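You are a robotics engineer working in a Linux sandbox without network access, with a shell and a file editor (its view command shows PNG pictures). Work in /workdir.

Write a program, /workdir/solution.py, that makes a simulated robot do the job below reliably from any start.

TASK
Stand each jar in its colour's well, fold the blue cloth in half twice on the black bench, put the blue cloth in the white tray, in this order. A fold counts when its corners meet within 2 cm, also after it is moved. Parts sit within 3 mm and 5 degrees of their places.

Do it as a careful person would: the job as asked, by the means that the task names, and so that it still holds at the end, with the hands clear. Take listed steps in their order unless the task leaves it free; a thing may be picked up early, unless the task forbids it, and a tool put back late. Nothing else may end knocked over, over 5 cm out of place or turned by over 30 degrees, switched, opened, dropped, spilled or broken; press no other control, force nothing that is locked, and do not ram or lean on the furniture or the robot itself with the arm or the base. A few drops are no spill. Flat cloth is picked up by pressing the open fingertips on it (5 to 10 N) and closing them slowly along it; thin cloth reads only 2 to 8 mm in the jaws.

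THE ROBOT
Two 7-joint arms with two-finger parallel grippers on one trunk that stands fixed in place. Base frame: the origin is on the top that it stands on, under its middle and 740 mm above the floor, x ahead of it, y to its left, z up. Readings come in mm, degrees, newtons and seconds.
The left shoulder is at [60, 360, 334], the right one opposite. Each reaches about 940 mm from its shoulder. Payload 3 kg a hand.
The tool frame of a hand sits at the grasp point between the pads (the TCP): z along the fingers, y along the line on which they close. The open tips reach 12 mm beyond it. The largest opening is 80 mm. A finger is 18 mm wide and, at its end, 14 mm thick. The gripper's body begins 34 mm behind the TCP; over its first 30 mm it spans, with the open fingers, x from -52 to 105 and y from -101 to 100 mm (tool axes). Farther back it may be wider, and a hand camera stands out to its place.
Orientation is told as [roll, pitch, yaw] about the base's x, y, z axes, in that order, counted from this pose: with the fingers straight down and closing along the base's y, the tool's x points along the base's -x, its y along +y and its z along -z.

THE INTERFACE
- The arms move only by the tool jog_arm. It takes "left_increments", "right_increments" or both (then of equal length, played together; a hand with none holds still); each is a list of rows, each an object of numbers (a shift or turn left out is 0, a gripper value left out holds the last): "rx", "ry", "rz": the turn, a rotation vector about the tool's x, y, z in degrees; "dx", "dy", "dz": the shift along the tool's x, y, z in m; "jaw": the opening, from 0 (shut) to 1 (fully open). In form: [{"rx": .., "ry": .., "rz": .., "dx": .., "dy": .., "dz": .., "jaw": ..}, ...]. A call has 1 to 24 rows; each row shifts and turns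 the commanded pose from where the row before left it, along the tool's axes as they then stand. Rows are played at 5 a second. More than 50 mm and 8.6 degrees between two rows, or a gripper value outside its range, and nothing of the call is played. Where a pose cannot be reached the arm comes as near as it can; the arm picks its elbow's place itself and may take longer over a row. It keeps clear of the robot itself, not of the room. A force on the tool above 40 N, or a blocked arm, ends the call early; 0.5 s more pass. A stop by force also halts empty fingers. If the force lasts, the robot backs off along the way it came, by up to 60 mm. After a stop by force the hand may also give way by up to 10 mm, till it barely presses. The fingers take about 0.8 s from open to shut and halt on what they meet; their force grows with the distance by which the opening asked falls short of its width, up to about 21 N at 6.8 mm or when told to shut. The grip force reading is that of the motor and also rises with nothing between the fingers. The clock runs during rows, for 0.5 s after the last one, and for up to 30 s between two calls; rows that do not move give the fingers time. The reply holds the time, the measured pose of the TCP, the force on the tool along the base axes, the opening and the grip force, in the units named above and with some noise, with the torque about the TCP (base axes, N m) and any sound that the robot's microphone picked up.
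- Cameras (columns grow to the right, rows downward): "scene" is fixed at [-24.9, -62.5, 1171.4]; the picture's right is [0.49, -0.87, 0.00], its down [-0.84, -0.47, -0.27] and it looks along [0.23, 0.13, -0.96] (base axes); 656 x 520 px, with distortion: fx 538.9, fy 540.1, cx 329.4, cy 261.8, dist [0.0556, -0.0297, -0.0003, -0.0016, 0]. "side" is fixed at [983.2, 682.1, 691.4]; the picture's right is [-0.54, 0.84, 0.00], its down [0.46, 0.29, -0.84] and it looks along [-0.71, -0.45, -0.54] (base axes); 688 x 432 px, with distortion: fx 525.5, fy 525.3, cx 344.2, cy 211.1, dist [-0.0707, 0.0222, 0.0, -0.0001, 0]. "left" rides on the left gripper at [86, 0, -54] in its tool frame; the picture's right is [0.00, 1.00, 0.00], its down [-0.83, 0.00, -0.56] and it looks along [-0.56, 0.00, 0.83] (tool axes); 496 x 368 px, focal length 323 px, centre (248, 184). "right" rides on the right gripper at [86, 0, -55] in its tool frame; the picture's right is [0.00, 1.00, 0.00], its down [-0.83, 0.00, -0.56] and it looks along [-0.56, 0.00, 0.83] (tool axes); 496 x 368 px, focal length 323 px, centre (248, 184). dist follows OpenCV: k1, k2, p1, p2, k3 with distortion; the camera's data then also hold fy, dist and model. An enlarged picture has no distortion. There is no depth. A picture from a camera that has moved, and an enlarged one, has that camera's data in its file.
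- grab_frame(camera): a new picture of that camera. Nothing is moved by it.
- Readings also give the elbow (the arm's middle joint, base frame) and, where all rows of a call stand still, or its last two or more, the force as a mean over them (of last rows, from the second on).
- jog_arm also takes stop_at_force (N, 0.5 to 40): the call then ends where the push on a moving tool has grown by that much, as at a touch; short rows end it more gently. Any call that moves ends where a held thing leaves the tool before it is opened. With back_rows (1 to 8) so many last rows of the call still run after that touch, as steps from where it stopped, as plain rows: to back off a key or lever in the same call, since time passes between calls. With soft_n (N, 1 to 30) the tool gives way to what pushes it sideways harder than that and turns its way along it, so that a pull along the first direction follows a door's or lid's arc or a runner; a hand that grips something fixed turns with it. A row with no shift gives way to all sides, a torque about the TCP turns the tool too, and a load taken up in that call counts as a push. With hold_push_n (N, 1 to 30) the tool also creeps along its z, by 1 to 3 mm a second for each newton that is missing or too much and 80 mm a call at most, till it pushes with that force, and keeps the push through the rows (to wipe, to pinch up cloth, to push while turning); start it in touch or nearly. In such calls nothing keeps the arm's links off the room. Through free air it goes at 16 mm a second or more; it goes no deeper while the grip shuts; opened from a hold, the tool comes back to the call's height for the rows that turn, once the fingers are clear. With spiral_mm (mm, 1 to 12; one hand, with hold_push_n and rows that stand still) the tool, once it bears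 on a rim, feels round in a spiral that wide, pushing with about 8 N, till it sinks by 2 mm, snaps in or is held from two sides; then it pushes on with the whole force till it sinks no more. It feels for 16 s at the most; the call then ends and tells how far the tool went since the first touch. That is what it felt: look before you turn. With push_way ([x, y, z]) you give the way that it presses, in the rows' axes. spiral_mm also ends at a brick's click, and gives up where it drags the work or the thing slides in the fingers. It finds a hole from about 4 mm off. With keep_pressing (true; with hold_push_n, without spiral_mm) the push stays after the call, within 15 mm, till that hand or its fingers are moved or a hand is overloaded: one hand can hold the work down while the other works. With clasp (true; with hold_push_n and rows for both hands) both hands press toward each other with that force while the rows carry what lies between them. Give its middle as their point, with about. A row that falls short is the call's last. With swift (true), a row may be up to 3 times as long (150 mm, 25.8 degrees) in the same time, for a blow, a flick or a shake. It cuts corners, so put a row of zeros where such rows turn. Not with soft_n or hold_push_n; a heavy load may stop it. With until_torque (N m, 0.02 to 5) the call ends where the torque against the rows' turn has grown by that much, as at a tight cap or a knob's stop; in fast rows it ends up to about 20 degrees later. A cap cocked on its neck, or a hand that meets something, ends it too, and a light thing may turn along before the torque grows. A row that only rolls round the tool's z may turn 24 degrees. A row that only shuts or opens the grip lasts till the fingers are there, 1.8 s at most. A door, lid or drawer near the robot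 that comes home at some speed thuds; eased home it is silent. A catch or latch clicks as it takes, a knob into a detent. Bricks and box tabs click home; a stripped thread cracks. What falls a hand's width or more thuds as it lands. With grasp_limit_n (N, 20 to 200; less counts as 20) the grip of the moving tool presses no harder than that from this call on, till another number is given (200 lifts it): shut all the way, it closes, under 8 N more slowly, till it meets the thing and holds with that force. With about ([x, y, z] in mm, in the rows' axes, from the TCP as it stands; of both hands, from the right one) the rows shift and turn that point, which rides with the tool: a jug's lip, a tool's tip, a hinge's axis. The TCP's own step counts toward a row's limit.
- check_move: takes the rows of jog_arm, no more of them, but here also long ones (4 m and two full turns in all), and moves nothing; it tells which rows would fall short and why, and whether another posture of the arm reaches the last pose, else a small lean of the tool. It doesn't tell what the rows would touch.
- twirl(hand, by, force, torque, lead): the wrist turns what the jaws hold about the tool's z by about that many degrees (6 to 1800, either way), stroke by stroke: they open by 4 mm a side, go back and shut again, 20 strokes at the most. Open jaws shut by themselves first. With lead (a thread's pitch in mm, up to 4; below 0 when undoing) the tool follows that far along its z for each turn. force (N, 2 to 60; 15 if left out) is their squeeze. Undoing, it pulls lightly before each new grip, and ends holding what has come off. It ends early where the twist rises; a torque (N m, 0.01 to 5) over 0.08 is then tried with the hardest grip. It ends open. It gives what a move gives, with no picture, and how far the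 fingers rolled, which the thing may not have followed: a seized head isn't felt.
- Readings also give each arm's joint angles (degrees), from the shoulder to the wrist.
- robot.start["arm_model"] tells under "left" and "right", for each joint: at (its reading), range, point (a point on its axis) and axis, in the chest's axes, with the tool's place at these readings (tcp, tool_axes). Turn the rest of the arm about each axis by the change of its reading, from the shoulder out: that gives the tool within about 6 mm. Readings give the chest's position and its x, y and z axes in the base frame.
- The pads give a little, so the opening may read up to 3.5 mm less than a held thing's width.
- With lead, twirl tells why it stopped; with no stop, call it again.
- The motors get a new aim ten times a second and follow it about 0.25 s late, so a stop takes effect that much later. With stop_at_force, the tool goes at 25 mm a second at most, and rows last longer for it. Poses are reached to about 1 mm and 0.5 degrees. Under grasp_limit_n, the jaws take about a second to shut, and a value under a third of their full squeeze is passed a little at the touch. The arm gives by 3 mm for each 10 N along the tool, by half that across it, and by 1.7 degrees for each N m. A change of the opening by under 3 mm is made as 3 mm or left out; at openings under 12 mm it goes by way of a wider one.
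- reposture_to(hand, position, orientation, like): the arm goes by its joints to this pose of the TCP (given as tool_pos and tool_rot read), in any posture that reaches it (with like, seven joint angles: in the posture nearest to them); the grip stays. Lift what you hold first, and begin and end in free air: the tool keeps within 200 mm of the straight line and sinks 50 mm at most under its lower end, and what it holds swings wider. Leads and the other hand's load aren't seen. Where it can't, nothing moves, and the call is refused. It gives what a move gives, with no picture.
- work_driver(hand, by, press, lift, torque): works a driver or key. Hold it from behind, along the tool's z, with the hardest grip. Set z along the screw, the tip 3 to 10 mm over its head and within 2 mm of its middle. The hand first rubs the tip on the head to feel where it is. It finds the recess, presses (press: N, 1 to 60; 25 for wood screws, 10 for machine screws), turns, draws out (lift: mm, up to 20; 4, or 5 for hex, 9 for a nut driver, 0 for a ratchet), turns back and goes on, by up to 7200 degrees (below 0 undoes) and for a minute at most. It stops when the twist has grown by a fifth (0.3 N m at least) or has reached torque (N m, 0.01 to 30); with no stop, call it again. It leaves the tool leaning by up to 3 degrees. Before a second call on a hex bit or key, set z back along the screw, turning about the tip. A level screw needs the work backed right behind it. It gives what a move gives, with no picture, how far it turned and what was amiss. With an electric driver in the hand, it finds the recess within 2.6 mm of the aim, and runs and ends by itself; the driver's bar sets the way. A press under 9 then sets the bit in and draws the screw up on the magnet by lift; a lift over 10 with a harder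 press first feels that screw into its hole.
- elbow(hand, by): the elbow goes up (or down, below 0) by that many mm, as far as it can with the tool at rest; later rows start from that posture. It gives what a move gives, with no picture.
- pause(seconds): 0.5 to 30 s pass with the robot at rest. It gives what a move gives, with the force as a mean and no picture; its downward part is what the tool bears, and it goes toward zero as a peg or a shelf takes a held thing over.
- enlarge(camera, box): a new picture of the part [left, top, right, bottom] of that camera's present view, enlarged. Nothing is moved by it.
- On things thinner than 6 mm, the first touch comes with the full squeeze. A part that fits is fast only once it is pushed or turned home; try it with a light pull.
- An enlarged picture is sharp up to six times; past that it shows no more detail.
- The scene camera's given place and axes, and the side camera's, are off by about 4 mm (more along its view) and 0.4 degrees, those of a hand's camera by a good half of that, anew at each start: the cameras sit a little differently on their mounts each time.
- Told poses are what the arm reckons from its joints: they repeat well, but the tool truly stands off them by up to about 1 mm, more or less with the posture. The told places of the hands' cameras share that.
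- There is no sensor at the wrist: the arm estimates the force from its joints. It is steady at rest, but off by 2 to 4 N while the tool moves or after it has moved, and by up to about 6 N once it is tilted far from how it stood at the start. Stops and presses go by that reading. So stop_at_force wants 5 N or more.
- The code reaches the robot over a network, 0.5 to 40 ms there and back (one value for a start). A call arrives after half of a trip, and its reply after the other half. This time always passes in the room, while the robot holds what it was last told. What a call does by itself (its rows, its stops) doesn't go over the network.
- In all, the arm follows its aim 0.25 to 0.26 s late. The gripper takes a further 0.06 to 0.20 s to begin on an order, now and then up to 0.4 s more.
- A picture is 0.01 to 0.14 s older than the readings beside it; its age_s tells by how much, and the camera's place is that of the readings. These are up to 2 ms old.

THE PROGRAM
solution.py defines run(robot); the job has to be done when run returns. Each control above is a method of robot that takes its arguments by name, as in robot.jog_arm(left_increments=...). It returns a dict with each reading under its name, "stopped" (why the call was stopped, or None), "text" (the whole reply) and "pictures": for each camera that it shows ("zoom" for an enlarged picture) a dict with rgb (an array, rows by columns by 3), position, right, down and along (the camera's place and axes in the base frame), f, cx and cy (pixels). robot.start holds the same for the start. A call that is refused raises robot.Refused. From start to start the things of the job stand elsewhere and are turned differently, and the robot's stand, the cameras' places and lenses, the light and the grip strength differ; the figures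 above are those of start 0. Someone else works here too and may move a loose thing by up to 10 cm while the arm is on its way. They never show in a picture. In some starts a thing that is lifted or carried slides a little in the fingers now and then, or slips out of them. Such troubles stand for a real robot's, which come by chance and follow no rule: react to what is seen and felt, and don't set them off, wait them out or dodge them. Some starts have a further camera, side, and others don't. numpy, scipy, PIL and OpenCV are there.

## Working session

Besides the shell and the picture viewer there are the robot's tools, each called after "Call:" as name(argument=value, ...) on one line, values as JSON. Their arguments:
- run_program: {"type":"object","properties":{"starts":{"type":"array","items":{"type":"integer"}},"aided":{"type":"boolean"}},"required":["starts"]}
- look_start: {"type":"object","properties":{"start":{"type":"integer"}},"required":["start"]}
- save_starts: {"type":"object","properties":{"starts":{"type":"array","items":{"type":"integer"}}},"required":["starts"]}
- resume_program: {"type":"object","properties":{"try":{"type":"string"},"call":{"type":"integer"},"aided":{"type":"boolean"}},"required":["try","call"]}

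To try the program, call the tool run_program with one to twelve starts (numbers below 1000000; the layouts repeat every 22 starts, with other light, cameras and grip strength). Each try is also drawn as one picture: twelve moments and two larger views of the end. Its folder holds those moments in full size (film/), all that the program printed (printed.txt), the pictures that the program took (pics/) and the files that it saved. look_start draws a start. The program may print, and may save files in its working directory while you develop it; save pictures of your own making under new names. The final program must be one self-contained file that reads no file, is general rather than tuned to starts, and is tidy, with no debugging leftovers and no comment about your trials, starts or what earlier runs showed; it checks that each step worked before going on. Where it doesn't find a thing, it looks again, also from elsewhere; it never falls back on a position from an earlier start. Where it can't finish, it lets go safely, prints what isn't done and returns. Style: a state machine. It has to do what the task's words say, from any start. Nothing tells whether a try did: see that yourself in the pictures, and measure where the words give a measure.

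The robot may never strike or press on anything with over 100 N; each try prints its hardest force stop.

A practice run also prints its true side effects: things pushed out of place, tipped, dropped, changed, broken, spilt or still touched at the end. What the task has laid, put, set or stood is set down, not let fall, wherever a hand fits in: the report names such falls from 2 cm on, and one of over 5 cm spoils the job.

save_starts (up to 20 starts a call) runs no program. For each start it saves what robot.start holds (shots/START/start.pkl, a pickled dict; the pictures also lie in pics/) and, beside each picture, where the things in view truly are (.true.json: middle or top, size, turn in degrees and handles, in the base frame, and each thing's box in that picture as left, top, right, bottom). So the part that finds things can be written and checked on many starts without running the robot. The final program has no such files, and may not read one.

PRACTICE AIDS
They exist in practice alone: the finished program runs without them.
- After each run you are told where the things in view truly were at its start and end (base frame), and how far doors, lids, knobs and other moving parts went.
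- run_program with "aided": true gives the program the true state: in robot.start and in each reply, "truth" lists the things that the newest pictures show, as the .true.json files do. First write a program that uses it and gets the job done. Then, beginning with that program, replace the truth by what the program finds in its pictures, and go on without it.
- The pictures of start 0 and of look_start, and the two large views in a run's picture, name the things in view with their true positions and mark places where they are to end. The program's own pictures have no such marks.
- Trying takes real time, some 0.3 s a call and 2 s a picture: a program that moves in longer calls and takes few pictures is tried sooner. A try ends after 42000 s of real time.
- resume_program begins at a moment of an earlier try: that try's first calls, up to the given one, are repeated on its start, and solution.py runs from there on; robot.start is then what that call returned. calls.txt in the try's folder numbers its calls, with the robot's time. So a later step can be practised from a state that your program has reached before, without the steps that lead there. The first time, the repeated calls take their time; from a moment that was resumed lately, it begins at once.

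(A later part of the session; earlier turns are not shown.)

```bash
cd /workdir; ls runs | tail -15; cat cfg.json 2>/dev/null; wc -l src/*.py solution.py; cat dev/x6.py; cat dev/devlog.py
```

```text
036_start1
037_start1
038_start0
038_start1
038_start10
038_start11
038_start2
038_start3
038_start4
038_start5
038_start6
038_start7
038_start8
038_start9
039_start0
   122 src/10_head.py
   355 src/20_view.py
   183 src/30_arms.py
   328 src/40_jars.py
   215 src/50_cloth.py
   395 src/60_steps.py
    30 src/90_run.py
  1639 solution.py
  3267 total
def run(robot):
    import json
    cfg = json.load(open("/workdir/dev/cfg.json"))
    arms = Arms(robot); arms.fix = {h: np.array(f) for h, f in cfg["fix"].items()}
    cloth = ClothSteps(arms); cloth.edge = 529.5; cloth.folds = cfg["folds"]; cloth.middle = np.array(cfg["middle"], float)
    DEV.limit = arms.readings["clock"] + cfg.get("limit", 0)
    work(robot, cloth, getattr(cloth, cfg["state"]), 60)
import pickle, time, numpy as np
from scipy.spatial.transform import Rotation as _R
_M=pickle.load(open('/workdir/shots/0/start.pkl','rb'))['arm_model']
def skeleton(h,q):
    m=_M[h]; P=np.array(m['point']+[m['tcp']],float); Ax=np.array(m['axis'],float)
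    for j in range(7):
        r=_R.from_rotvec(Ax[j]/np.linalg.norm(Ax[j])*(q[j]-m['at'][j]),degrees=True).as_matrix()
        P[j+1:]=(P[j+1:]-P[j])@r.T+P[j]; Ax[j+1:]=Ax[j+1:]@r.T
    P[:,2]+=334; d=(P[7]-P[6])/np.linalg.norm(P[7]-P[6])
    pts=[P[0]-[0,0,300],P[0],P[2],P[3],P[4],P[7]-207*d,P[7]-100*d]
    return np.vstack([np.linspace(a,b,12) for a,b in zip(pts,pts[1:])])
class _Dev:
    def __init__(s):
        s.f=open('log.txt','w',buffering=1); s.n=0; s.limit=480; s.t=time.time(); s.truth={}; s.pk=open('pics.pkl','wb')
    def log(s,*a):
        with np.printoptions(precision=1,suppress=True,linewidth=200): print(*a,file=s.f)
    def reply(s,arms,r):
        t=time.time(); L=arms.readings
        for h in ('left','right'):
            q=np.radians(L[h+'_joint angles']); x=60+316*np.sin(q[1])*np.cos(q[0])
            if x<-120 or q[3]>np.radians(172): s.log('WARN posture',h,round(x),L[h+'_joint angles'],L[h+'_tool_pos'])
        a,b=(skeleton(h,L[h+'_joint angles']) for h in ('left','right')); D=np.linalg.norm(a[:,None]-b,axis=2)
        if D.min()<165: s.log('WARN arms',round(D.min()),np.array(np.unravel_index(D.argmin(),D.shape))/12)
        s.log('  t%.1f (%.0fs)'%(L['clock'],t-s.t),*[f"{h[0].upper()} {np.round(L[h+'_tool_pos']).astype(int).tolist()}{np.round(L[h+'_tool_rot']).astype(int).tolist()} F{np.round(L[h+'_wrist_force']).astype(int).tolist()} o{L[h+'_opening']} q{np.round(L[h+'_joint angles']).astype(int).tolist()}".replace(', ',',') for h in ('left','right')],r['stopped'] or '', *[f'{k}={r[k]}' for k in r if not k.startswith(('left_','right_','chest','clock','text','pictures','stopped','truth','left joints','right joints','stops so'))]); s.text=r['text']; s.t=t
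    def picture(s,arms,cam,r):
        for t in r.get('truth',[]): s.truth[t['name']]=t
        pickle.dump(dict(cam=cam,pic=r['pictures'][cam],fix=arms.fix.get(cam,np.zeros(6)),truth=r.get('truth'),read={k:v for k,v in arms.readings.items() if k.startswith(('left_','right_','clock'))}),s.pk); s.pk.flush()
        c=[t for t in r.get('truth',[]) if 'cloth' in t['name']]
        new=c and c[0]['own_corners']!=getattr(s,'oc',0); s.oc=c[0]['own_corners'] if c else 0
        s.log('  pic',s.n,cam,*([np.array(c[0]['own_corners']).astype(int).tolist(),c[0]['top_z'],c[0]['lies_open']] if new else [])); s.n+=1
    def snap(s,arms):
        cam='side' if 'side' in arms.robot.start['pictures'] else 'scene'
        s.picture(arms,cam,arms.robot.grab_frame(camera=cam))
DEV=_Dev()
```

```bash
cd /workdir; cat src/10_head.py src/30_arms.py src/60_steps.py src/90_run.py
```

```text
"""Stand the jars in their wells, fold the blue cloth twice and put it in the tray.

Lengths are mm, angles degrees, and places are in the robot's base frame, whose z = 0 is the
bench top. The job is two state machines, JarSteps and then ClothSteps: every state does one
step, checks it and names the state that follows.
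"""
import math
from collections import namedtuple

import cv2
import numpy as np
from scipy.optimize import least_squares
from scipy.spatial.transform import Rotation, Slerp

HANDS = ("left", "right")
OTHER = {"left": "right", "right": "left"}
SIDE = {"left": 1.0, "right": -1.0}
EASY_YAW = {"left": -65.0, "right": 65.0}    # the middle of each wrist's range over the bench

FULL_OPENING = 80.0
TIP = 12.0                                   # how far the fingertips reach beyond the TCP
CAMERA_PLACE = np.array([86.0, 0.0, -54.0])  # of a hand's camera, in tool axes
CAMERA_LEAN = 34.0                           # the tool's pitch at which it looks straight down
UP = np.array([0.0, 0.0, 1.0])

HUES = {"green": 123.0, "yellow": 49.0, "red": 2.0, "purple": 271.0, "blue": 214.0}
JAR_COLOURS = ("green", "yellow", "red", "purple")
JAR_HEIGHT, LID_HEIGHT, LID_RADIUS, FOOT_RADIUS = 44.0, 10.0, 17.0, 14.7
HOLDER_TOP, WELL_FLOOR, RING_RADIUS = 24.0, 6.0, 24.0
JAR_GRIP_Z, LYING_GRIP_Z, TRAVEL_Z = 38.0, 18.5, 130.0
CLOTH_SIDE, CLOTH_THICKNESS = 312.0, 1.9
TRAY_SIDE, TRAY_RIM, TRAY_FLOOR = 240.0, 30.0, 4.0
WORK_MIDDLE = np.array([350.0, 150.0])


class Trouble(Exception):
    """A step did not go as meant; the state machine lets go and starts that part afresh."""


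# ---------------------------------------------------------------- geometry

Pose = namedtuple("Pose", "p R")


def attitude(yaw=0.0, pitch=0.0, roll=0.0):
    """The tool's axes as columns; all zero is fingers down, closing along the base's y."""
    turn = Rotation.from_euler("xyz", [roll, pitch, yaw], degrees=True)
    return turn.as_matrix() @ np.diag([-1.0, 1.0, -1.0])


def at(xy, z, R):
    return Pose(np.array([xy[0], xy[1], z], float), R)


def turned(R, yaw=0.0, lean=0.0):
    """The tool's axes turned about the vertical, then leant so that the fingers point to -x."""
    return Rotation.from_euler("zy", [yaw, lean], degrees=True).as_matrix() @ R


def shifted(pose, by):
    return Pose(pose.p + by, pose.R)


def norm(v):
    return float(np.linalg.norm(v))


def unit(v):
    return np.asarray(v, float) / max(norm(v), 1e-9)


def heading(v):
    return math.degrees(math.atan2(v[1], v[0]))


def towards(angle):
    return np.array([math.cos(math.radians(angle)), math.sin(math.radians(angle))])


def wrapped(angle):
    return (angle + 180.0) % 360.0 - 180.0


def angle_between(R, S):
    return math.degrees(Rotation.from_matrix(R.T @ S).magnitude())


def area(outline):
    return cv2.contourArea(np.float32(outline))


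def gap_to_line(points, start, end):
    """How far each point is from the stretch between start and end."""
    share = np.clip((points - start) @ (end - start) / max(norm(end - start) ** 2, 1e-9), 0, 1)
    return np.linalg.norm(points - start - share[:, None] * (end - start), axis=1)


def line_through(points):
    """A point on the line that fits these points, and its direction from the first to the last."""
    middle = points.mean(0)
    direction = np.linalg.svd(points - middle, full_matrices=False)[2][0]
    return middle, direction if direction @ (points[-1] - points[0]) >= 0 else -direction


def left_of(direction):
    return np.array([-direction[1], direction[0]])


def looking_at(point, distance, yaw, pitch=CAMERA_LEAN):
    """The tool pose whose camera has the point in the middle of its picture."""
    R = attitude(yaw, pitch)
    lean = math.radians(CAMERA_LEAN)
    along = R @ np.array([-math.sin(lean), 0.0, math.cos(lean)])
    return Pose(np.asarray(point, float) - distance * along - R @ CAMERA_PLACE, R)


def circle(centre, radius, axis=UP, count=48):
    first = unit(np.cross(axis, [0.36, 0.48, 0.8]))
    angles = np.linspace(0, 2 * np.pi, count, endpoint=False)[:, None]
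    return centre + radius * (np.cos(angles) * first + np.sin(angles) * np.cross(axis, first))


# ---------------------------------------------------------------- moving

def increment(start, end):
    shift = start.R.T @ (end.p - start.p) / 1000.0
    turn = Rotation.from_matrix(start.R.T @ end.R).as_rotvec(degrees=True)
    return dict(zip(("dx", "dy", "dz", "rx", "ry", "rz"), map(float, (*shift, *turn))))


def yaw_of(hand, R):
    """The tool's yaw, counted within the range that this hand's wrist turns through."""
    return wrapped(heading(R[:, 1]) - 90 - EASY_YAW[hand]) + EASY_YAW[hand]


def between(hand, start, end, count):
    """Evenly spaced poses up to `end`, turning the way that keeps the wrist in its range."""
    shares = np.arange(1, count + 1) / count
    first, last = yaw_of(hand, start.R), yaw_of(hand, end.R)
    leans = Slerp([0, 1], Rotation.from_matrix([turned(start.R, -first), turned(end.R, -last)]))
    return [Pose(start.p + share * (end.p - start.p), turned(lean, first + share * (last - first)))
            for share, lean in zip(shares, leans(shares).as_matrix())]


def rows_needed(hand, start, end, step):
    poses = [start] + between(hand, start, end, 8)
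    turn = 8 * max(angle_between(a.R, b.R) for a, b in zip(poses, poses[1:]))
    return max(1, math.ceil(max(norm(end.p - start.p) / step, turn / 8.4) - 1e-6))


def wrist_room(hand, pose):
    """How far the wrist is outside the zone about the arm's foot in which the arm would fold
    up and swing its elbow back towards the wall."""
    fingers = pose.R[:, 2]
    flange = pose.p - 207 * fingers - [60, 360 * SIDE[hand], 0]
    out = unit(flange * [1, 1, 0])
    wrist = flange - 88 * unit(out - (out @ fingers) * fingers)
    return wrist @ out - np.interp(wrist[2], (230, 334, 450, 560), (198, 226, 240, 272))


def eased(hand, pose):
    """The pose, with the fingers leant towards the arm's foot as far as the wrist needs."""
    axis = np.cross(UP, unit((pose.p - [60, 360 * SIDE[hand], 0]) * [1, 1, 0]))
    for lean in np.arange(0.0, 61.0, 1.5):
        leant = Pose(pose.p, Rotation.from_rotvec(lean * axis, degrees=True).as_matrix() @ pose.R)
        if wrist_room(hand, leant) >= 0:
            break
    return leant


class Arms:
    """Both arms and their cameras, driven by poses in the base frame."""

    def __init__(self, robot):
        self.robot = robot
        self.readings = dict(robot.start)
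        self.aim = {hand: self.pose(hand) for hand in HANDS}
        self.fix = {}

    def pose(self, hand):
        roll, pitch, yaw = self.readings[hand + "_tool_rot"]
        return Pose(np.array(self.readings[hand + "_tool_pos"], float), attitude(yaw, pitch, roll))

    def opening(self, hand):
        return self.readings[hand + "_opening"]

    def push(self, hand):
        return self.readings[hand + "_wrist_force"][2]

    def note(self, reply):
        """Keeps a reply's readings; an aim that was not reached gives way to the true pose,
        unless the hand is just held back by what it presses on."""
        self.readings.update(reply)
        for hand in HANDS:
            pose, aim = self.pose(hand), self.aim[hand]
            give = 0.0 if reply["stopped"] else 0.4 * max(self.push(hand) - 1.5, 0.0)
            if norm(pose.p - aim.p) > 1.5 + give or angle_between(pose.R, aim.R) > 0.8 + give / 3:
                self.aim[hand] = pose
        DEV.reply(self, reply)  # DEV
        return reply["stopped"]

    def look(self, camera):
        reply = self.robot.grab_frame(camera=camera)
        DEV.picture(self, camera, reply)  # DEV
        return View(reply["pictures"][camera], self.fix.get(camera, np.zeros(6)))

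    def can_reach(self, ways):
        """Whether each hand in {hand: [poses]} can follow its way from where it is."""
        if any(wrist_room(hand, pose) < -5 for hand, way in ways.items() for pose in way):
            return False
        rows = {}
        for hand, way in ways.items():
            track = [self.aim[hand]]
            for pose in way:
                track += between(hand, track[-1], pose, 2)
            rows[hand + "_increments"] = [increment(a, b) for a, b in zip(track, track[1:])]
        reply = self.robot.check_move(**rows)
        DEV.log("   check", reply["text"][:150]) if "short" in reply["text"] else None  # DEV
        return not any("fall short" in key for key in reply)

    def play(self, ways, step=48.0, opening=None, ease=False, **options):
        """Takes the hands together through their poses, at most `step` mm a row; with `ease`
        they lean where their wrists need it. Returns why the robot stopped early, or None."""
        tracks = {hand: [self.aim[hand]] for hand in ways}
        for leg in zip(*ways.values()):
            ends = dict(zip(ways, leg))
            count = max(rows_needed(hand, tracks[hand][-1], end, step) for hand, end in ends.items())
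            for hand, end in ends.items():
                tracks[hand] += between(hand, tracks[hand][-1], end, count)
        if ease:
            leant = {hand: [eased(hand, pose) for pose in track[1:]] for hand, track in tracks.items()}
            return self.play(leant, step + 0.5, opening, **options)
        rows = {hand: [increment(a, b) for a, b in zip(track, track[1:])]
                for hand, track in tracks.items()}
        if opening is not None:
            for hand in rows:
                wanted = opening[hand] if isinstance(opening, dict) else opening
                rows[hand][0]["jaw"] = wanted / FULL_OPENING
        total = len(next(iter(rows.values())))
        for first in range(0, total, 24):
            last = min(first + 24, total)
            for hand in rows:
                self.aim[hand] = tracks[hand][last]
            call = {hand + "_increments": rows[hand][first:last] for hand in rows}
            stopped = self.note(self.robot.jog_arm(**call, **options))
            if stopped:
                return stopped
            if any(norm(self.pose(hand).p - tracks[hand][last].p) > 8 for hand in rows):
                DEV.log("SHORT", len(rows[hand][first:last]), [l for l in DEV.text.splitlines() if not l.startswith(("left_", "right_", "chest"))])  # DEV
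                return "fell short"
        return None

    def move(self, ways, **options):
        stopped = self.play(ways, **options)
        if stopped:
            raise Trouble("a move ended early: %s" % stopped)

    def go(self, hand, *poses, **options):
        self.move({hand: list(poses)}, **options)

    def feel(self, hand, pose, force, step=5.0):
        """Moves gently towards the pose; tells whether something was met on the way."""
        return bool(self.play({hand: [pose]}, step=step, stop_at_force=force))

    def rise(self, z, *hands):
        """Takes these hands straight up, as far as they are below that height."""
        low = [hand for hand in hands if self.aim[hand].p[2] < z - 1]
        if low:
            self.move({hand: [at(self.aim[hand].p, z, self.aim[hand].R)] for hand in low})

    def grip(self, opening, *hands):
        rows = {hand + "_increments": [{"jaw": opening / FULL_OPENING}] for hand in hands}
        self.note(self.robot.jog_arm(**rows))

    def close_slowly(self, hand):
        """Shuts the fingers 4 mm a row; a slight rocking keeps each row from waiting on them."""
        openings = [*np.arange(self.opening(hand) - 4, 12, -4), 0, 0, 0, 0]
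        rows = [{"dx": 0.0002 * (-1) ** k, "jaw": float(o) / FULL_OPENING} for k, o in enumerate(openings)]
        return self.note(self.robot.jog_arm(**{hand + "_increments": rows}))

    def raise_elbows(self):
        """An elbow that has drifted down and outward keeps its hand from coming near the trunk."""
        for hand in HANDS:
            if self.readings[hand + "_elbow"][2] < 600:
                self.note(self.robot.elbow(hand=hand, by=200))

    def untwist(self, hand):
        """Brings an arm whose upper part has wound itself up back to its plain posture. The
        hand ends where it is, and must be in free air."""
        if abs(self.readings[hand + "_joint angles"][2]) > 40:
            now = self.aim[hand]
            swing = -SIDE[hand] * heading(now.p - [60, 360 * SIDE[hand], 0])
            like = [swing, 0, 0, 135, 0, 45, swing + SIDE[hand] * yaw_of(hand, now.R)]
            try:
                self.note(self.robot.reposture_to(hand=hand, position=self.readings[hand + "_tool_pos"],
                                                  orientation=self.readings[hand + "_tool_rot"], like=like))
                DEV.log("untwisted", hand, self.readings[hand + "_joint angles"], like)  # DEV
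            except self.robot.Refused as refusal:
                DEV.log("WARN untwist refused", refusal)  # DEV
                self.raise_elbows()

    def wait(self, seconds):
        self.note(self.robot.pause(seconds=seconds))


# ---------------------------------------------------------------- the cloth's states

LANE_X = 400.0
FOLD_LANE = (30.0, 105.0)                   # the y of the cloth's middle in each fold
FOLD_LEAD = (2.0, 0.0)                      # how far the upper half slips back as it is let go
LEAST_READING = {1: 0.8, 2: 2.35, 4: 4.0}   # of the opening, with so many layers in the jaws


class ClothSteps:
    """The states that spread the cloth, fold it twice and lay it in the tray.

    Whatever hangs lowest from the fingers is a corner, and the corner that hangs lowest from
    another corner and a point on a far edge is its neighbour: so three regrasps bring one whole
    edge between the hands. For the folds the cloth is scooped up where it overhangs the bench,
    which takes all its layers and leaves no ridge in them."""

    def __init__(self, arms):
        self.arms, self.hands = arms, ClothHands(arms)
        self.middle = WORK_MIDDLE.copy()
        self.edge = self.tray = self.shape = None
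        self.folds = self.swaps = self.lays = self.tries = self.searches = 0
        self.keeper = "left"                              # the hand that keeps hold of a corner
        self.overhangs, self.lanes = {}, {}

    def view_cloth(self, distance):
        """Looks down on the whole cloth, and on the bench's edge before it."""
        for _ in range(3):
            view = self.hands.look_down(np.clip(self.middle, (390, -150), (440, 450)), distance)
            self.shape = shape_in(view)
            self.middle = self.shape.middle
            edge = find_bench_edge(view)
            DEV.log("view", edge, round(self.shape.area / 973), self.shape.box_corners().tolist() and self.shape.box_corners().round().astype(int).tolist())  # DEV
            self.edge = self.edge or edge
            if self.edge and view.shows(view.project(np.insert(self.shape.points, 2, 0, axis=1)), 3).all():
                return
            distance = 520
        if not self.edge:
            raise Trouble("the bench's edge is not in view")

    # spreading

    def has_front_edge(self, shape):
< truncated lines 348-424 >
...n edge beside it."""
        hands, keeper, free = self.hands, self.keeper, OTHER[self.keeper]
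        shape = hands.look_from_side(free, (LANE_X, 30 * SIDE[free]), 340)
        tail = shape.farthest(towards(90 * SIDE[free]))
        held, tip = self.arms.aim[keeper].p[:2], shape.points[tail]
        DEV.log("trails", norm(tip - held))  # DEV
        if norm(tip - held) < 300 or (self.arms.opening(keeper) > 3.6 and self.swaps < 2):
            self.swaps += 1
            return self.change_hands(shape, tip)
        self.swaps = 0
        spots = np.array([shape.stretch(tail, way * 110)[-1] for way in (1, -1)])
        hands.pinch(free, pinch_at_edge, shape, spots[gap_to_line(spots, held, tip).argmax()])
        return self.lay_in

    def lay_in(self):
        """Stretches the cloth between the hands, lowers it before the bench and draws it in
        over the edge, which smooths it and leaves its farthest corner trailing. A corner that
        was pinched for its other edge is twisted outward, lest its side fold under."""
        arms, hands = self.arms, self.hands
        self.lays += 1
        left, right = (arms.aim[hand].p[:2] for hand in HANDS)
        span, line = hands.span() - 5, heading(left - right)
        middle = np.array([self.edge - 75, 8.0])

        def station(xy, z, span, line=90.0):
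            poses = pair(xy, z, span, line)
            if self.lays > 2:
                p, R = poses[self.keeper]
                poses[self.keeper] = Pose(p, turned(R, -135 * SIDE[self.keeper]))
            return poses

        hands.carry({hand: hands.lifted(hand, 150) for hand in HANDS},
                    station((middle + (left + right) / 2) / 2, 230, span, (line + 90) / 2),
                    station(middle, HANG_Z, span))
        arms.raise_elbows()
        arms.play(through(station(middle, HANG_Z, 400)), step=5.0, stop_at_force=5)
        DEV.log("stretched", span, hands.span())  # DEV
        span = max(hands.span() - 9, HANDS_APART)
        hands.carry(station(middle, HANG_Z, span))
        DEV.snap(arms)  # DEV
        inward = ((-40, 110), (-150, 42), (-238, 36)) if self.lays == 1 else ((-114, 125), (-225, 130), (-256, 40))
        hands.carry(*[station(np.array([self.edge + x, middle[1]]), z, span)
                      for x, z in ((45, HANG_Z), (45, 130), *inward)], step=30.0)
        if self.lays > 1:
            self.keeper = OTHER[self.keeper]
        hands.let_go(OTHER[self.keeper])
        return self.take_neighbour

    def take_neighbour(self):
        """The corner that trails on the keeper's side is a neighbour of the one that is held."""
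        hands, keeper, free = self.hands, self.keeper, OTHER[self.keeper]
        shape = hands.look_from_side(free, (self.edge - 110, 8.0), 420)
        if self.has_front_edge(shape):
            hands.let_go(keeper)
            self.middle = shape.middle
            return self.inspect
        held = self.arms.aim[keeper].p[:2]
        tip = shape.points[shape.farthest(towards((15 if self.lays == 1 else 40) * SIDE[keeper]))]
        DEV.log("neighbour", tip, norm(tip - held))  # DEV
        if self.lays > 4 or norm(tip - held) > CLOTH_SIDE + 10 or tip[0] < held[0] + 50:
            return self.draw_out
        if norm(tip - held) < HANDS_APART + 8:
            return self.change_hands(shape, tip)
        hands.pinch(free, pinch_at_corner, shape, tip, heading(SIDE[keeper] * (held - tip)))
        return self.lay_in

    # folding

    def front_points(self):
        """Where on the cloth's front edge each hand is to scoop it up."""
        right, left = self.shape.box_corners()[:2]
        front = self.shape.side(*self.shape.box()[:2])
        lanes = {"left": left[1] - INSET}
        if self.folds < 2:
            lanes["right"] = right[1] + INSET
        return {hand: np.array([np.median(front[np.argsort(np.abs(front[:, 1] - y))[:9], 0]), y])
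                for hand, y in lanes.items()}

    def take_front_edge(self):
        """Slides the cloth's front edge out over the bench's and scoops it up. An edge that is
        askew, or that droops and hides its length, is first drawn back and looked at again."""
        hands, layers = self.hands, 2 ** self.folds
        points = self.front_points()
        DEV.log("front", points)  # DEV
        self.tries += 1
        if self.tries > 6:
            return self.pick_up
        middle = np.mean(list(points.values()), 0)
        line = heading(points["left"] - points["right"]) if layers == 1 else 90.0
        overhang = OVERHANG + (3 if layers == 4 else 0)
        drooping = max(xy[0] for xy in points.values()) > self.edge + (4 if layers == 1 else overhang + 6)
        unsure = drooping or abs(line - 90) > 8
        shift = min(self.edge - 30 - middle[0], -35 * drooping) if unsure else self.edge + overhang - middle[0]
        if layers == 1:
            span = norm(points["left"] - points["right"])
            points = {hand: middle + [shift, SIDE[hand] * span / 2] for hand in HANDS}

            def way(share, z):
                now = line + share * (90 - line)
                return pair(middle + [share * shift, 0] + 60 * towards(now + 90), z, span - 20, now)
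        else:
            points = {hand: xy + [shift, 0] for hand, xy in points.items()}

            def way(share, z):
                return {"left": hold("left", (middle[0] - 65 + share * shift, self.shape.middle[1]), z)}

        if unsure or abs(shift) > 3:
            hands.slide(way, layers, 30, legs=3)
        if unsure:
            return self.look_again
        self.overhangs = {hand: xy[0] - self.edge for hand, xy in points.items()}
        self.lanes = hands.scoop({hand: xy[1] for hand, xy in points.items()}, self.edge)
        if min(map(self.arms.opening, self.lanes)) < LEAST_READING[layers]:
            hands.let_go(*self.lanes, away=(40.0, 0.0))
            return self.look_again
        return self.fold if self.folds < 2 else self.lay_in_tray

    def look_again(self):
        self.view_cloth(430)
        return self.take_front_edge

    def lift_front_edge(self, z, lean=0.0):
        self.hands.carry(*[{hand: hold(hand, (self.edge - back, y), height, 90, leaning, TOE)
                            for hand, y in self.lanes.items()}
                           for back, height, leaning in ((20, 110, 35), (40, z, lean))])

    def fold(self):
        """Lowers the hanging cloth before the bench and draws it in over the edge till its lower
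        half lies flat, then carries the held corners forward onto that half's corners."""
        arms, hands = self.arms, self.hands
        thickness = CLOTH_THICKNESS * 2 ** self.folds
        reach = (self.lanes["left"] - self.lanes["right"]) / 2 + 1
        if self.folds == 0:
            reach = np.clip(CLOTH_SIDE / 2 - INSET, reach, reach + 4)
        ends = {hand: np.array([self.edge - 35, FOLD_LANE[self.folds] + SIDE[hand] * reach]) for hand in HANDS}

        def station(back, z, lean=0.0):
            return {hand: hold(hand, ends[hand] - [back[hand] if isinstance(back, dict) else back, 0],
                               z, 90, lean, TOE) for hand in HANDS}

        def find_ends():
            corners = {hand: find_lower_corner(arms.look(hand), ends[hand] + [0, SIDE[hand] * INSET],
                                               np.array([1, SIDE[hand]]), thickness) for hand in HANDS}
            DEV.log("lower", corners)  # DEV
            if any(corner is None for corner in corners.values()):
                raise Trouble("the lower half's corners are not in view")
            if abs(norm(corners["left"] - corners["right"]) - 2 * (reach + INSET)) > 22:
                raise Trouble("the lower half does not lie flat")
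            middle = np.mean(list(corners.values()), 0)[1]
            return {hand: np.array([corners[hand][0], middle + SIDE[hand] * reach]) for hand in HANDS}

        self.lift_front_edge(HANG_Z + 10)
        arms.raise_elbows()
        hands.carry(station(-82, HANG_Z + 10), step=15.0)
        arms.wait(1.0)
        hands.carry(station(-82, 135), station(190, 135), step=25.0)
        hands.carry(station(135, 115), station(90, 90, 10), step=25.0)
        ends = find_ends()
        hands.carry(station(50, 52, 30), step=15.0)
        ends = find_ends()
        short = {hand: out - FOLD_LEAD[self.folds] for hand, out in self.overhangs.items()}
        hands.carry(station(short, 19 + thickness, 45), step=10.0)
        DEV.log("aimed", ends, short); arms.look("left")  # DEV
        hands.draw_off(np.array([36.0, 0.0, 3.0]), *HANDS)
        self.middle = (ends["left"] + ends["right"]) / 2 - [78, 0]
        return self.check_fold

    def is_folded(self, folds):
        """Whether the outline last seen is the rectangle that so many good folds leave: corners
        that miss each other make it wider or longer."""
        wanted = np.array([CLOTH_SIDE / 2, CLOTH_SIDE / folds])
        extra = np.sort(self.shape.sides) - wanted
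        DEV.log("folded?", extra, round(100 * self.shape.area / self.shape.sides.prod()))  # DEV
        return np.all((extra > -8) & (extra < 12 + wanted / 24)) and self.shape.area > 0.87 * self.shape.sides.prod()

    def check_fold(self):
        self.view_cloth(400)
        if not self.is_folded(self.folds + 1):
            return self.pick_up
        self.folds += 1
        self.tries = 0
        return self.turn_strip if self.folds == 1 else self.look_for_tray

    def turn_strip(self):
        """Turns the strip by a quarter under light fingers, so that an end faces the front."""
        start = self.shape.middle
        line = (heading(line_through(self.shape.points)[1]) - 45) % 180 + 45
        self.middle = np.array([self.edge - 162, FOLD_LANE[1]])

        def way(share, z):
            now = line + share * (180 - line)
            return pair(start + share * (self.middle - start) - 16 * towards(now), z, HANDS_APART + 24, now)

        self.hands.slide(way, 2, 70, legs=9)
        self.view_cloth(430)
        return self.take_front_edge if self.is_folded(1) else self.pick_up

    # into the tray

    def look_for_tray(self):
        places = ((340, 520), (300, 620), (400, 420), (420, 640))
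        place = np.array(places[self.searches % len(places)], float)
        self.searches += 1
        self.tray = find_tray(self.hands.look_down(place, 480), place)
        if self.tray is None:
            return self.look_for_tray
        self.searches = 0
        return self.look_again if self.folds == 2 else self.inspect

    def way_into_tray(self):
        """The heading that the packet is to have in the tray, and where the fingers come to
        the tray and end in it. The way runs along a diagonal and keeps off the arm's foot."""
        ways = []
        for axis in self.tray.turn + np.arange(0, 180, 90):
            end = self.tray.middle + 56 * towards(axis) + 60 * towards(axis + 90)
            lead = end - 330 * towards(axis + 43)
            crowding = max(240 - gap_to_line(np.array([[60, 360]]), lead, end)[0], 0)
            ways.append((crowding + 0.5 * abs(axis - 88), axis, np.minimum(lead, (self.edge - 35, math.inf)), end))
        return min(ways, key=lambda way: way[0])[1:]

    def lay_in_tray(self):
        """Draws the packet by its open corner along the bench and over a corner of the tray:
        trailing like this it stays flat, whereas it would curl up if it hung."""
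        hands = self.hands
        axis, lead, end = self.way_into_tray()
        start = np.array([self.edge, self.lanes["left"]])

        def station(xy, z, turn=axis, lean=28.0):
            return {"left": clear_of_tray(self.tray, eased("left", hold("left", xy, z, turn + 90, lean)))}

        def before_end(by, z):
            return station(end + by * unit(lead - end), z)

        hands.carry({"left": hold("left", start + [3, 4], 24, 93, 45)}, station(start + [-25, 45], 36, 22, 30), step=12.0)
        hands.carry(station((start + lead) / 2, 58, 50), station(lead, 62, (axis + 60) / 2), before_end(235, 64), step=15.0)
        DEV.snap(self.arms)  # DEV
        hands.carry(before_end(110, 58), before_end(30, 36), station(end, 26), step=12.0)
        hands.draw_off(np.append(20 * towards(axis), 22), "left")
        return self.check_tray

    def check_tray(self):
        view = self.hands.look_down(np.maximum(self.tray.middle, (320, 0)), 430)
        self.shape = shape_in(view, TRAY_FLOOR + 6)
        self.middle = self.shape.middle
        self.tray = find_tray(view, self.tray.middle) or self.tray
        inside = outside_tray(self.tray, self.shape.points).max()
        DEV.log("in tray", inside)  # DEV
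        return self.withdraw if self.is_folded(2) and inside < 0 else self.pick_up

    def withdraw(self):
        for hand in HANDS:
            self.hands.step_aside(hand)
        return None

    def give_up(self):
        """Lowers what is held onto the bench and takes the hands away."""
        for hand in list(self.hands.holding):
            self.arms.play({hand: [hold(hand, (LANE_X, 120 * SIDE[hand]), 40)]}, step=20.0, ease=True)
            self.hands.let_go(hand)
        self.withdraw()

    def recover(self):
        """Cloth that is still held is drawn out afresh from one hand; else it is looked for."""
        arms, hands = self.arms, self.hands
        held = [hand for hand in (self.keeper, OTHER[self.keeper])
                if hand in hands.holding and hands.has_cloth(hand)]
        hands.holding = set(held[:1])
        free = [hand for hand in HANDS if hand not in hands.holding]
        arms.grip(44, *free)
        arms.play({hand: [hands.lifted(hand, 140)] for hand in free})
        arms.raise_elbows()
        if not held:
            return self.inspect if self.tray else self.look_for_tray
        self.keeper = held[0]
        return self.draw_out


# ---------------------------------------------------------------- the state machine

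def work(robot, part, state, steps):
    """Runs one part's states until one names no successor; tells whether that was reached."""
    for _ in range(steps):
        DEV.log("STATE", state.__name__)  # DEV
        if state.__name__ in ("pick_up", "draw_out", "take_neighbour", "take_tail") and part.arms.readings["clock"] > DEV.limit: return False  # DEV
        try:
            state = state()
        except (Trouble, robot.Refused) as trouble:
            DEV.log("TROUBLE", trouble)  # DEV
            state = part.recover
        if state is None:
            return True
    try:
        part.give_up()
    except (Trouble, robot.Refused) as trouble:
        print("The hands could not be taken clear: %s." % trouble)
    return False


def run(robot):
    arms = Arms(robot)
    jars = JarSteps(arms)
    if not work(robot, jars, jars.survey, 90):
        print("Not done: the jars are not all in their wells, and the cloth is not folded.")
        return
    cloth = ClothSteps(arms)
    if not work(robot, cloth, cloth.look_for_tray, 150):
        print("Not done: the cloth is not folded twice and in the tray.")
```

```bash
cd /workdir; cat src/50_cloth.py; cat dev/cfg.json
```

```text
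# ---------------------------------------------------------------- handling the cloth

HOVER_Z, HANG_Z = 105.0, 305.0
OVERHANG, INSET = 22.0, 15.0   # of an edge that is to be scooped, and of the fingers from its ends
SCOOP_LEAN, TOE = 55.0, 12.0
HANDS_APART = 200.0            # the least distance between the hands
ASIDE = {hand: at((520, 480 * SIDE[hand]), 360, attitude(-90 * SIDE[hand])) for hand in HANDS}

Manner = namedtuple("Manner", "opening inset z crosswise")
MANNERS = (Manner(46.0, 17.0, 12.3, False), Manner(56.0, 22.0, 11.5, False),
           Manner(50.0, 18.0, 11.3, True), Manner(64.0, 24.0, 10.8, True))
Pinch = namedtuple("Pinch", "xy closing anchor")  # closing is a heading; anchor is on the outline


def hold(hand, xy, z, line=90.0, lean=0.0, toe=0.0, low=0.0):
    """The pose with the fingertips at that place, closing across a line that heads from the
    right hand to the left. The fingers lean to point to that line's left and toe in along it.
    With `low`, half the opening, the place is that of the lower fingertip."""
    toed = Rotation.from_euler("x", -SIDE[hand] * toe, degrees=True).as_matrix() @ attitude(-90 * SIDE[hand])
    R = turned(turned(toed, 0, lean), line - 90)
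    return shifted(at(xy, z, R), low * np.sign(R[2, 1]) * R[:, 1] - TIP * R[:, 2])


def pair(middle, z, span, line=90.0, lean=0.0, toe=0.0):
    return {hand: hold(hand, middle + SIDE[hand] * span / 2 * towards(line), z, line, lean, toe)
            for hand in HANDS}


def closing_along(closing, yaw):
    """Fingers down and closing along that heading, the way round that is nearer to that yaw."""
    return attitude(yaw + (closing - yaw) % 180 - 90)


def through(*stations):
    """Each hand's way through stations that are given as {hand: pose}."""
    return {hand: [station[hand] for station in stations] for hand in stations[0]}


def pinch_at_corner(shape, near, closing, manner):
    """A pinch along the weave at the corner near that place; on the bias the cloth would only
    shear. A sharp point is several layers, and is taken across."""
    corner = min(shape.corners(150), key=lambda c: norm(c.xy - near), default=None)
    if corner is None or norm(corner.xy - near) > 45:
        return pinch_at_edge(shape, near, closing, manner)
    choices = [shape.inset(corner.index, way, manner.opening / 2 + 3, manner.inset) for way in (1, -1)]
    xy, along = max(choices, key=lambda choice: abs(choice[1] @ towards(closing)))
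    if norm(xy - corner.xy) > manner.opening + 6:
        return Pinch(corner.xy + 30 * corner.inward, heading(corner.inward) + 90, corner.xy)
    return Pinch(xy, heading(along), corner.xy)


def pinch_at_edge(shape, near, closing, manner):
    """A pinch that gathers the edge near that place into a ridge."""
    index = shape.nearest(near)
    middle, along = line_through(shape.stretch(index - 12, 48))
    if norm(middle - near) > 45:
        raise Trouble("the cloth's edge is not where it was seen")
    return Pinch(middle + (manner.opening / 2 + 3) * left_of(along), heading(along) + 90, middle)


def clear_of_tray(tray, pose):
    """The pose, raised till the gripper's body clears the tray's rim and the bench."""
    face = [(x, y, -34) for x in np.linspace(-52, 105, 27) for y in np.linspace(-101, 101, 35)]
    points = pose.p + face @ pose.R.T
    least = np.where(np.abs(outside_tray(tray, points[:, :2])) < 10, TRAY_RIM + 3, 5)
    return shifted(pose, max((least - points[:, 2]).max(), 0.0) * UP)


def tray_stop(tray, touch):
    """Where the left hand's open fingers stand in the tray to hold it against a pull on its
    wall at that place."""
    out = max((towards(tray.turn + angle) for angle in range(0, 360, 90)), key=lambda out: out @ (touch - tray.middle))
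    poses = [at(tray.middle + (TRAY_SIDE / 2 - 27) * out + aside * left_of(out), TRAY_FLOOR + TIP,
                closing_along(heading(out) + 90, -90)) for aside in range(-50, 51, 10)]
    return min(poses, key=lambda pose: norm(pose.p[:2] - touch) - 9 * min(wrist_room("left", pose), 0))


def shape_in(view, z=CLOTH_THICKNESS):
    outline = find_cloth(view, z)
    if outline is None or area(outline) < 900:
        raise Trouble("the cloth is not in view")
    return Shape(outline)


class ClothHands:
    """What the hands do with the cloth: pinch, slide, scoop, carry and let go of it."""

    def __init__(self, arms):
        self.arms = arms
        self.holding = set()

    def lifted(self, hand, z=HOVER_Z):
        now = self.arms.aim[hand]
        return eased(hand, at(now.p, max(now.p[2], z), now.R))

    def step_aside(self, hand):
        if norm(self.arms.aim[hand].p - ASIDE[hand].p) > 20:
            self.arms.go(hand, self.lifted(hand), ASIDE[hand], ease=True)
            self.arms.untwist(hand)

    def look_down(self, xy, distance):
        """The left camera's view straight down on that place, with the right hand out of it."""
        self.step_aside("right")
        self.arms.go("left", self.lifted("left"), looking_at([*xy, 0.0], distance, 0), opening=FULL_OPENING, ease=True)
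        self.arms.untwist("left")
        return self.arms.look("left")

    def look_from_side(self, hand, xy, distance):
        """The cloth's shape about that place, seen from above and from this hand's own side."""
        pose = looking_at([*xy, 0.0], distance, -90 * SIDE[hand], 18)
        self.arms.go(hand, self.lifted(hand), pose, opening=FULL_OPENING, ease=True)
        return shape_in(self.arms.look(hand))

    def keep_apart(self, hand, xy):
        if norm(xy - self.arms.aim[OTHER[hand]].p[:2]) < HANDS_APART - 12:
            raise Trouble("the hands would come too close")

    def pinch(self, hand, plan, shape, near, line=90.0):
        """Pinches where plan() says, looking again from close above, till the cloth stays in
        the fingers. The hand is turned as near as may be to holding it across that line."""
        arms = self.arms
        for manner in MANNERS:
            pinch = plan(shape, near, line + (0 if manner.crosswise else 90), manner)
            R = closing_along(pinch.closing, line - 90 - 90 * SIDE[hand])
            self.keep_apart(hand, pinch.xy)
            arms.go(hand, self.lifted(hand), at(pinch.xy, HOVER_Z, R), opening=manner.opening, ease=True)
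            pinch = plan(shape_in(arms.look(hand)), pinch.anchor, pinch.closing, manner)
            self.keep_apart(hand, pinch.xy)
            if self.gather(hand, at(pinch.xy, manner.z, closing_along(pinch.closing, yaw_of(hand, R)))):
                self.holding.add(hand)
                return
            arms.go(hand, self.lifted(hand), opening=manner.opening)
            shape, near = shape_in(arms.look(hand)), pinch.anchor
        raise Trouble("the cloth does not come up in the fingers")

    def gather(self, hand, pose):
        """Presses the open fingertips on the cloth, closes them slowly along it and lifts a
        little; tells whether the cloth is in them."""
        arms = self.arms
        arms.go(hand, at(pose.p, 34, pose.R))
        if arms.feel(hand, pose, 14):
            pose = at(pose.p, max(pose.p[2], arms.pose(hand).p[2] - 1.5), pose.R)
        for _ in range(4):
            arms.play({hand: [pose]}, step=4.0)
            if not arms.close_slowly(hand) or arms.opening(hand) < 12:
                break
        pressed = arms.opening(hand)  # DEV
        arms.play({hand: [shifted(pose, 26 * UP)]}, opening=0, step=13.0)
        DEV.log("pinched", hand, pose.p, round(yaw_of(hand, pose.R)), pressed, arms.opening(hand))  # DEV
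        return self.has_cloth(hand)

    def has_cloth(self, hand):
        return 0.8 < self.arms.opening(hand) < 25

    def carry(self, *stations, step=35.0):
        """Takes the hands through these stations, each {hand: pose}, and checks their hold."""
        self.arms.move(through(*stations), step=step, ease=True)
        if not all(map(self.has_cloth, self.holding)):
            raise Trouble("the cloth has slipped out")

    def span(self):
        return norm((self.arms.aim["left"].p - self.arms.aim["right"].p)[:2])

    def let_go(self, *hands, away=(0.0, 0.0)):
        self.arms.grip(44, *hands)
        self.holding -= set(hands)
        self.arms.move({hand: [eased(hand, shifted(self.arms.aim[hand], [*away, rise])) for rise in (30, 90)]
                        for hand in hands})

    def draw_off(self, shift, *hands):
        """Opens leaning fingers a little and draws them from under the edge they held."""
        self.arms.grip(16, *hands)
        self.holding.clear()
        for by, step in ((shift, 9.0), (80 * UP, 30.0)):
            self.arms.move({hand: [shifted(self.arms.aim[hand], by)] for hand in hands}, step=step, ease=True)

    def slide(self, way, layers, opening, legs=1):
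        """Presses lightly on the cloth and slides it. way(share, z) is the hands' station at
        that share of the way, with the fingertips at that height."""
        arms, z = self.arms, 1.25 * layers - 0.4
        arms.move(through({hand: self.lifted(hand) for hand in way(0, z)}, way(0, 95), way(0, z + 14)),
                  opening=opening)
        arms.move(through(way(0, z)), step=5.0)
        arms.move(through(*[way((leg + 1) / legs, z) for leg in range(legs)]), step=7.0)
        DEV.log("slid", [arms.push(hand) for hand in HANDS])  # DEV
        arms.move(through(way(1, 45)))

    def scoop(self, lanes, edge):
        """Takes cloth that overhangs the bench's edge by its faces, each hand at about its y:
        the lower finger comes in beneath it and rises just clear of the bench. Returns the
        lanes as they were set by sight of the cloth's sides."""
        arms, lanes = self.arms, dict(lanes)

        def way(*stops):
            return {hand: [hold(hand, (edge + out, y), z, 90, SCOOP_LEAN,
                                np.clip(17 - 0.08 * SIDE[hand] * y, 8, 22), low) for out, z, low in stops]
                    for hand, y in lanes.items()}

        arms.move({hand: [self.lifted(hand), *poses] for hand, poses in way((31, 110, 0)).items()}, opening=56)
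        for hand in lanes:
            side = find_side(arms.look(hand), np.array([edge, lanes[hand] + SIDE[hand] * INSET]), SIDE[hand])
            DEV.log("side", hand, lanes[hand] + SIDE[hand] * INSET, side)  # DEV
            if side is not None:
                lanes[hand] = side - SIDE[hand] * INSET
        arms.move(way((51, -32, 28)))
        arms.move(way((7, -32, 28)), step=15.0)
        arms.move(way((8, -2, 28)), step=10.0)
        arms.grip(28, *lanes)
        arms.move(way((7, 2, 14)), step=12.0)
        arms.grip(0, *lanes)
        self.holding = set(lanes)
        DEV.log("scooped", [arms.opening(hand) for hand in lanes])  # DEV
        return lanes


{"fix": {"right": [1.6262551424145224, -0.44951557214560695, -1.2159710765049163, -0.40509495231582127, 0.43059323345968026, -0.07061654160595682], "left": [-0.36340006527972674, 0.590061583201825, 4.01460350594352, 0.20133884461072432, 0.052236082567432285, -0.10293771121384171]}, "state": "look_for_tray", "folds": 0, "middle": [350.0, 150.0], "limit": 45.0}
```

Call:
resume_program(try="038_start2", call=96, aided=true)

```text
start 2: the program ran to its end; ended at 136 s after 20 calls; force stops 0; side effects: pk cloth is still touched; picture: runs/040_start2/film.png
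truly, at the start (base frame, mm): rough paste jar middle [489.0, -231.0, 22.0], turned -152.0 degrees; coarse paste jar middle [383.0, -220.0, 22.0], turned 175.0 degrees; medium paste jar middle [315.0, -358.0, 22.0], turned 173.0 degrees; fine paste jar middle [324.0, -114.0, 22.0], turned 96.0 degrees; blue cloth middle [288.0, 226.0, 20.0], its own corners [[326.0, 103.0, 1.0], [266.0, 227.0, 1.0], [322.0, 335.0, 3.0], [256.0, 296.0, 43.0]], 21% lying open; black bench top [150.0, 150.0, 0.0], turned 90.0 degrees; tray top [296.0, 463.0, 4.0], turned 105.0 degrees; paste holder middle [200.0, -170.0, 12.0], turned 90.0 degrees
truly, at the end (base frame, mm): rough paste jar middle [196.0, -260.0, 28.0], turned -166.0 degrees; coarse paste jar middle [195.0, -200.0, 28.0], turned 161.0 degrees; medium paste jar middle [196.0, -140.0, 28.0], turned 159.0 degrees; fine paste jar middle [195.0, -80.0, 28.0], turned 81.0 degrees; blue cloth middle [367.0, 44.0, 50.0], its own corners [[404.0, -133.0, 109.0], [368.0, 46.0, 1.0], [344.0, 257.0, 7.0], [464.0, 43.0, 1.0]], 27% lying open; black bench top [150.0, 150.0, 0.0], turned 90.0 degrees; tray top [300.0, 384.0, 4.0], turned 122.0 degrees; white tray middle [300.0, 384.0, 15.0], turned 122.0 degrees; paste holder middle [200.0, -170.0, 12.0], turned 90.0 degrees
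```

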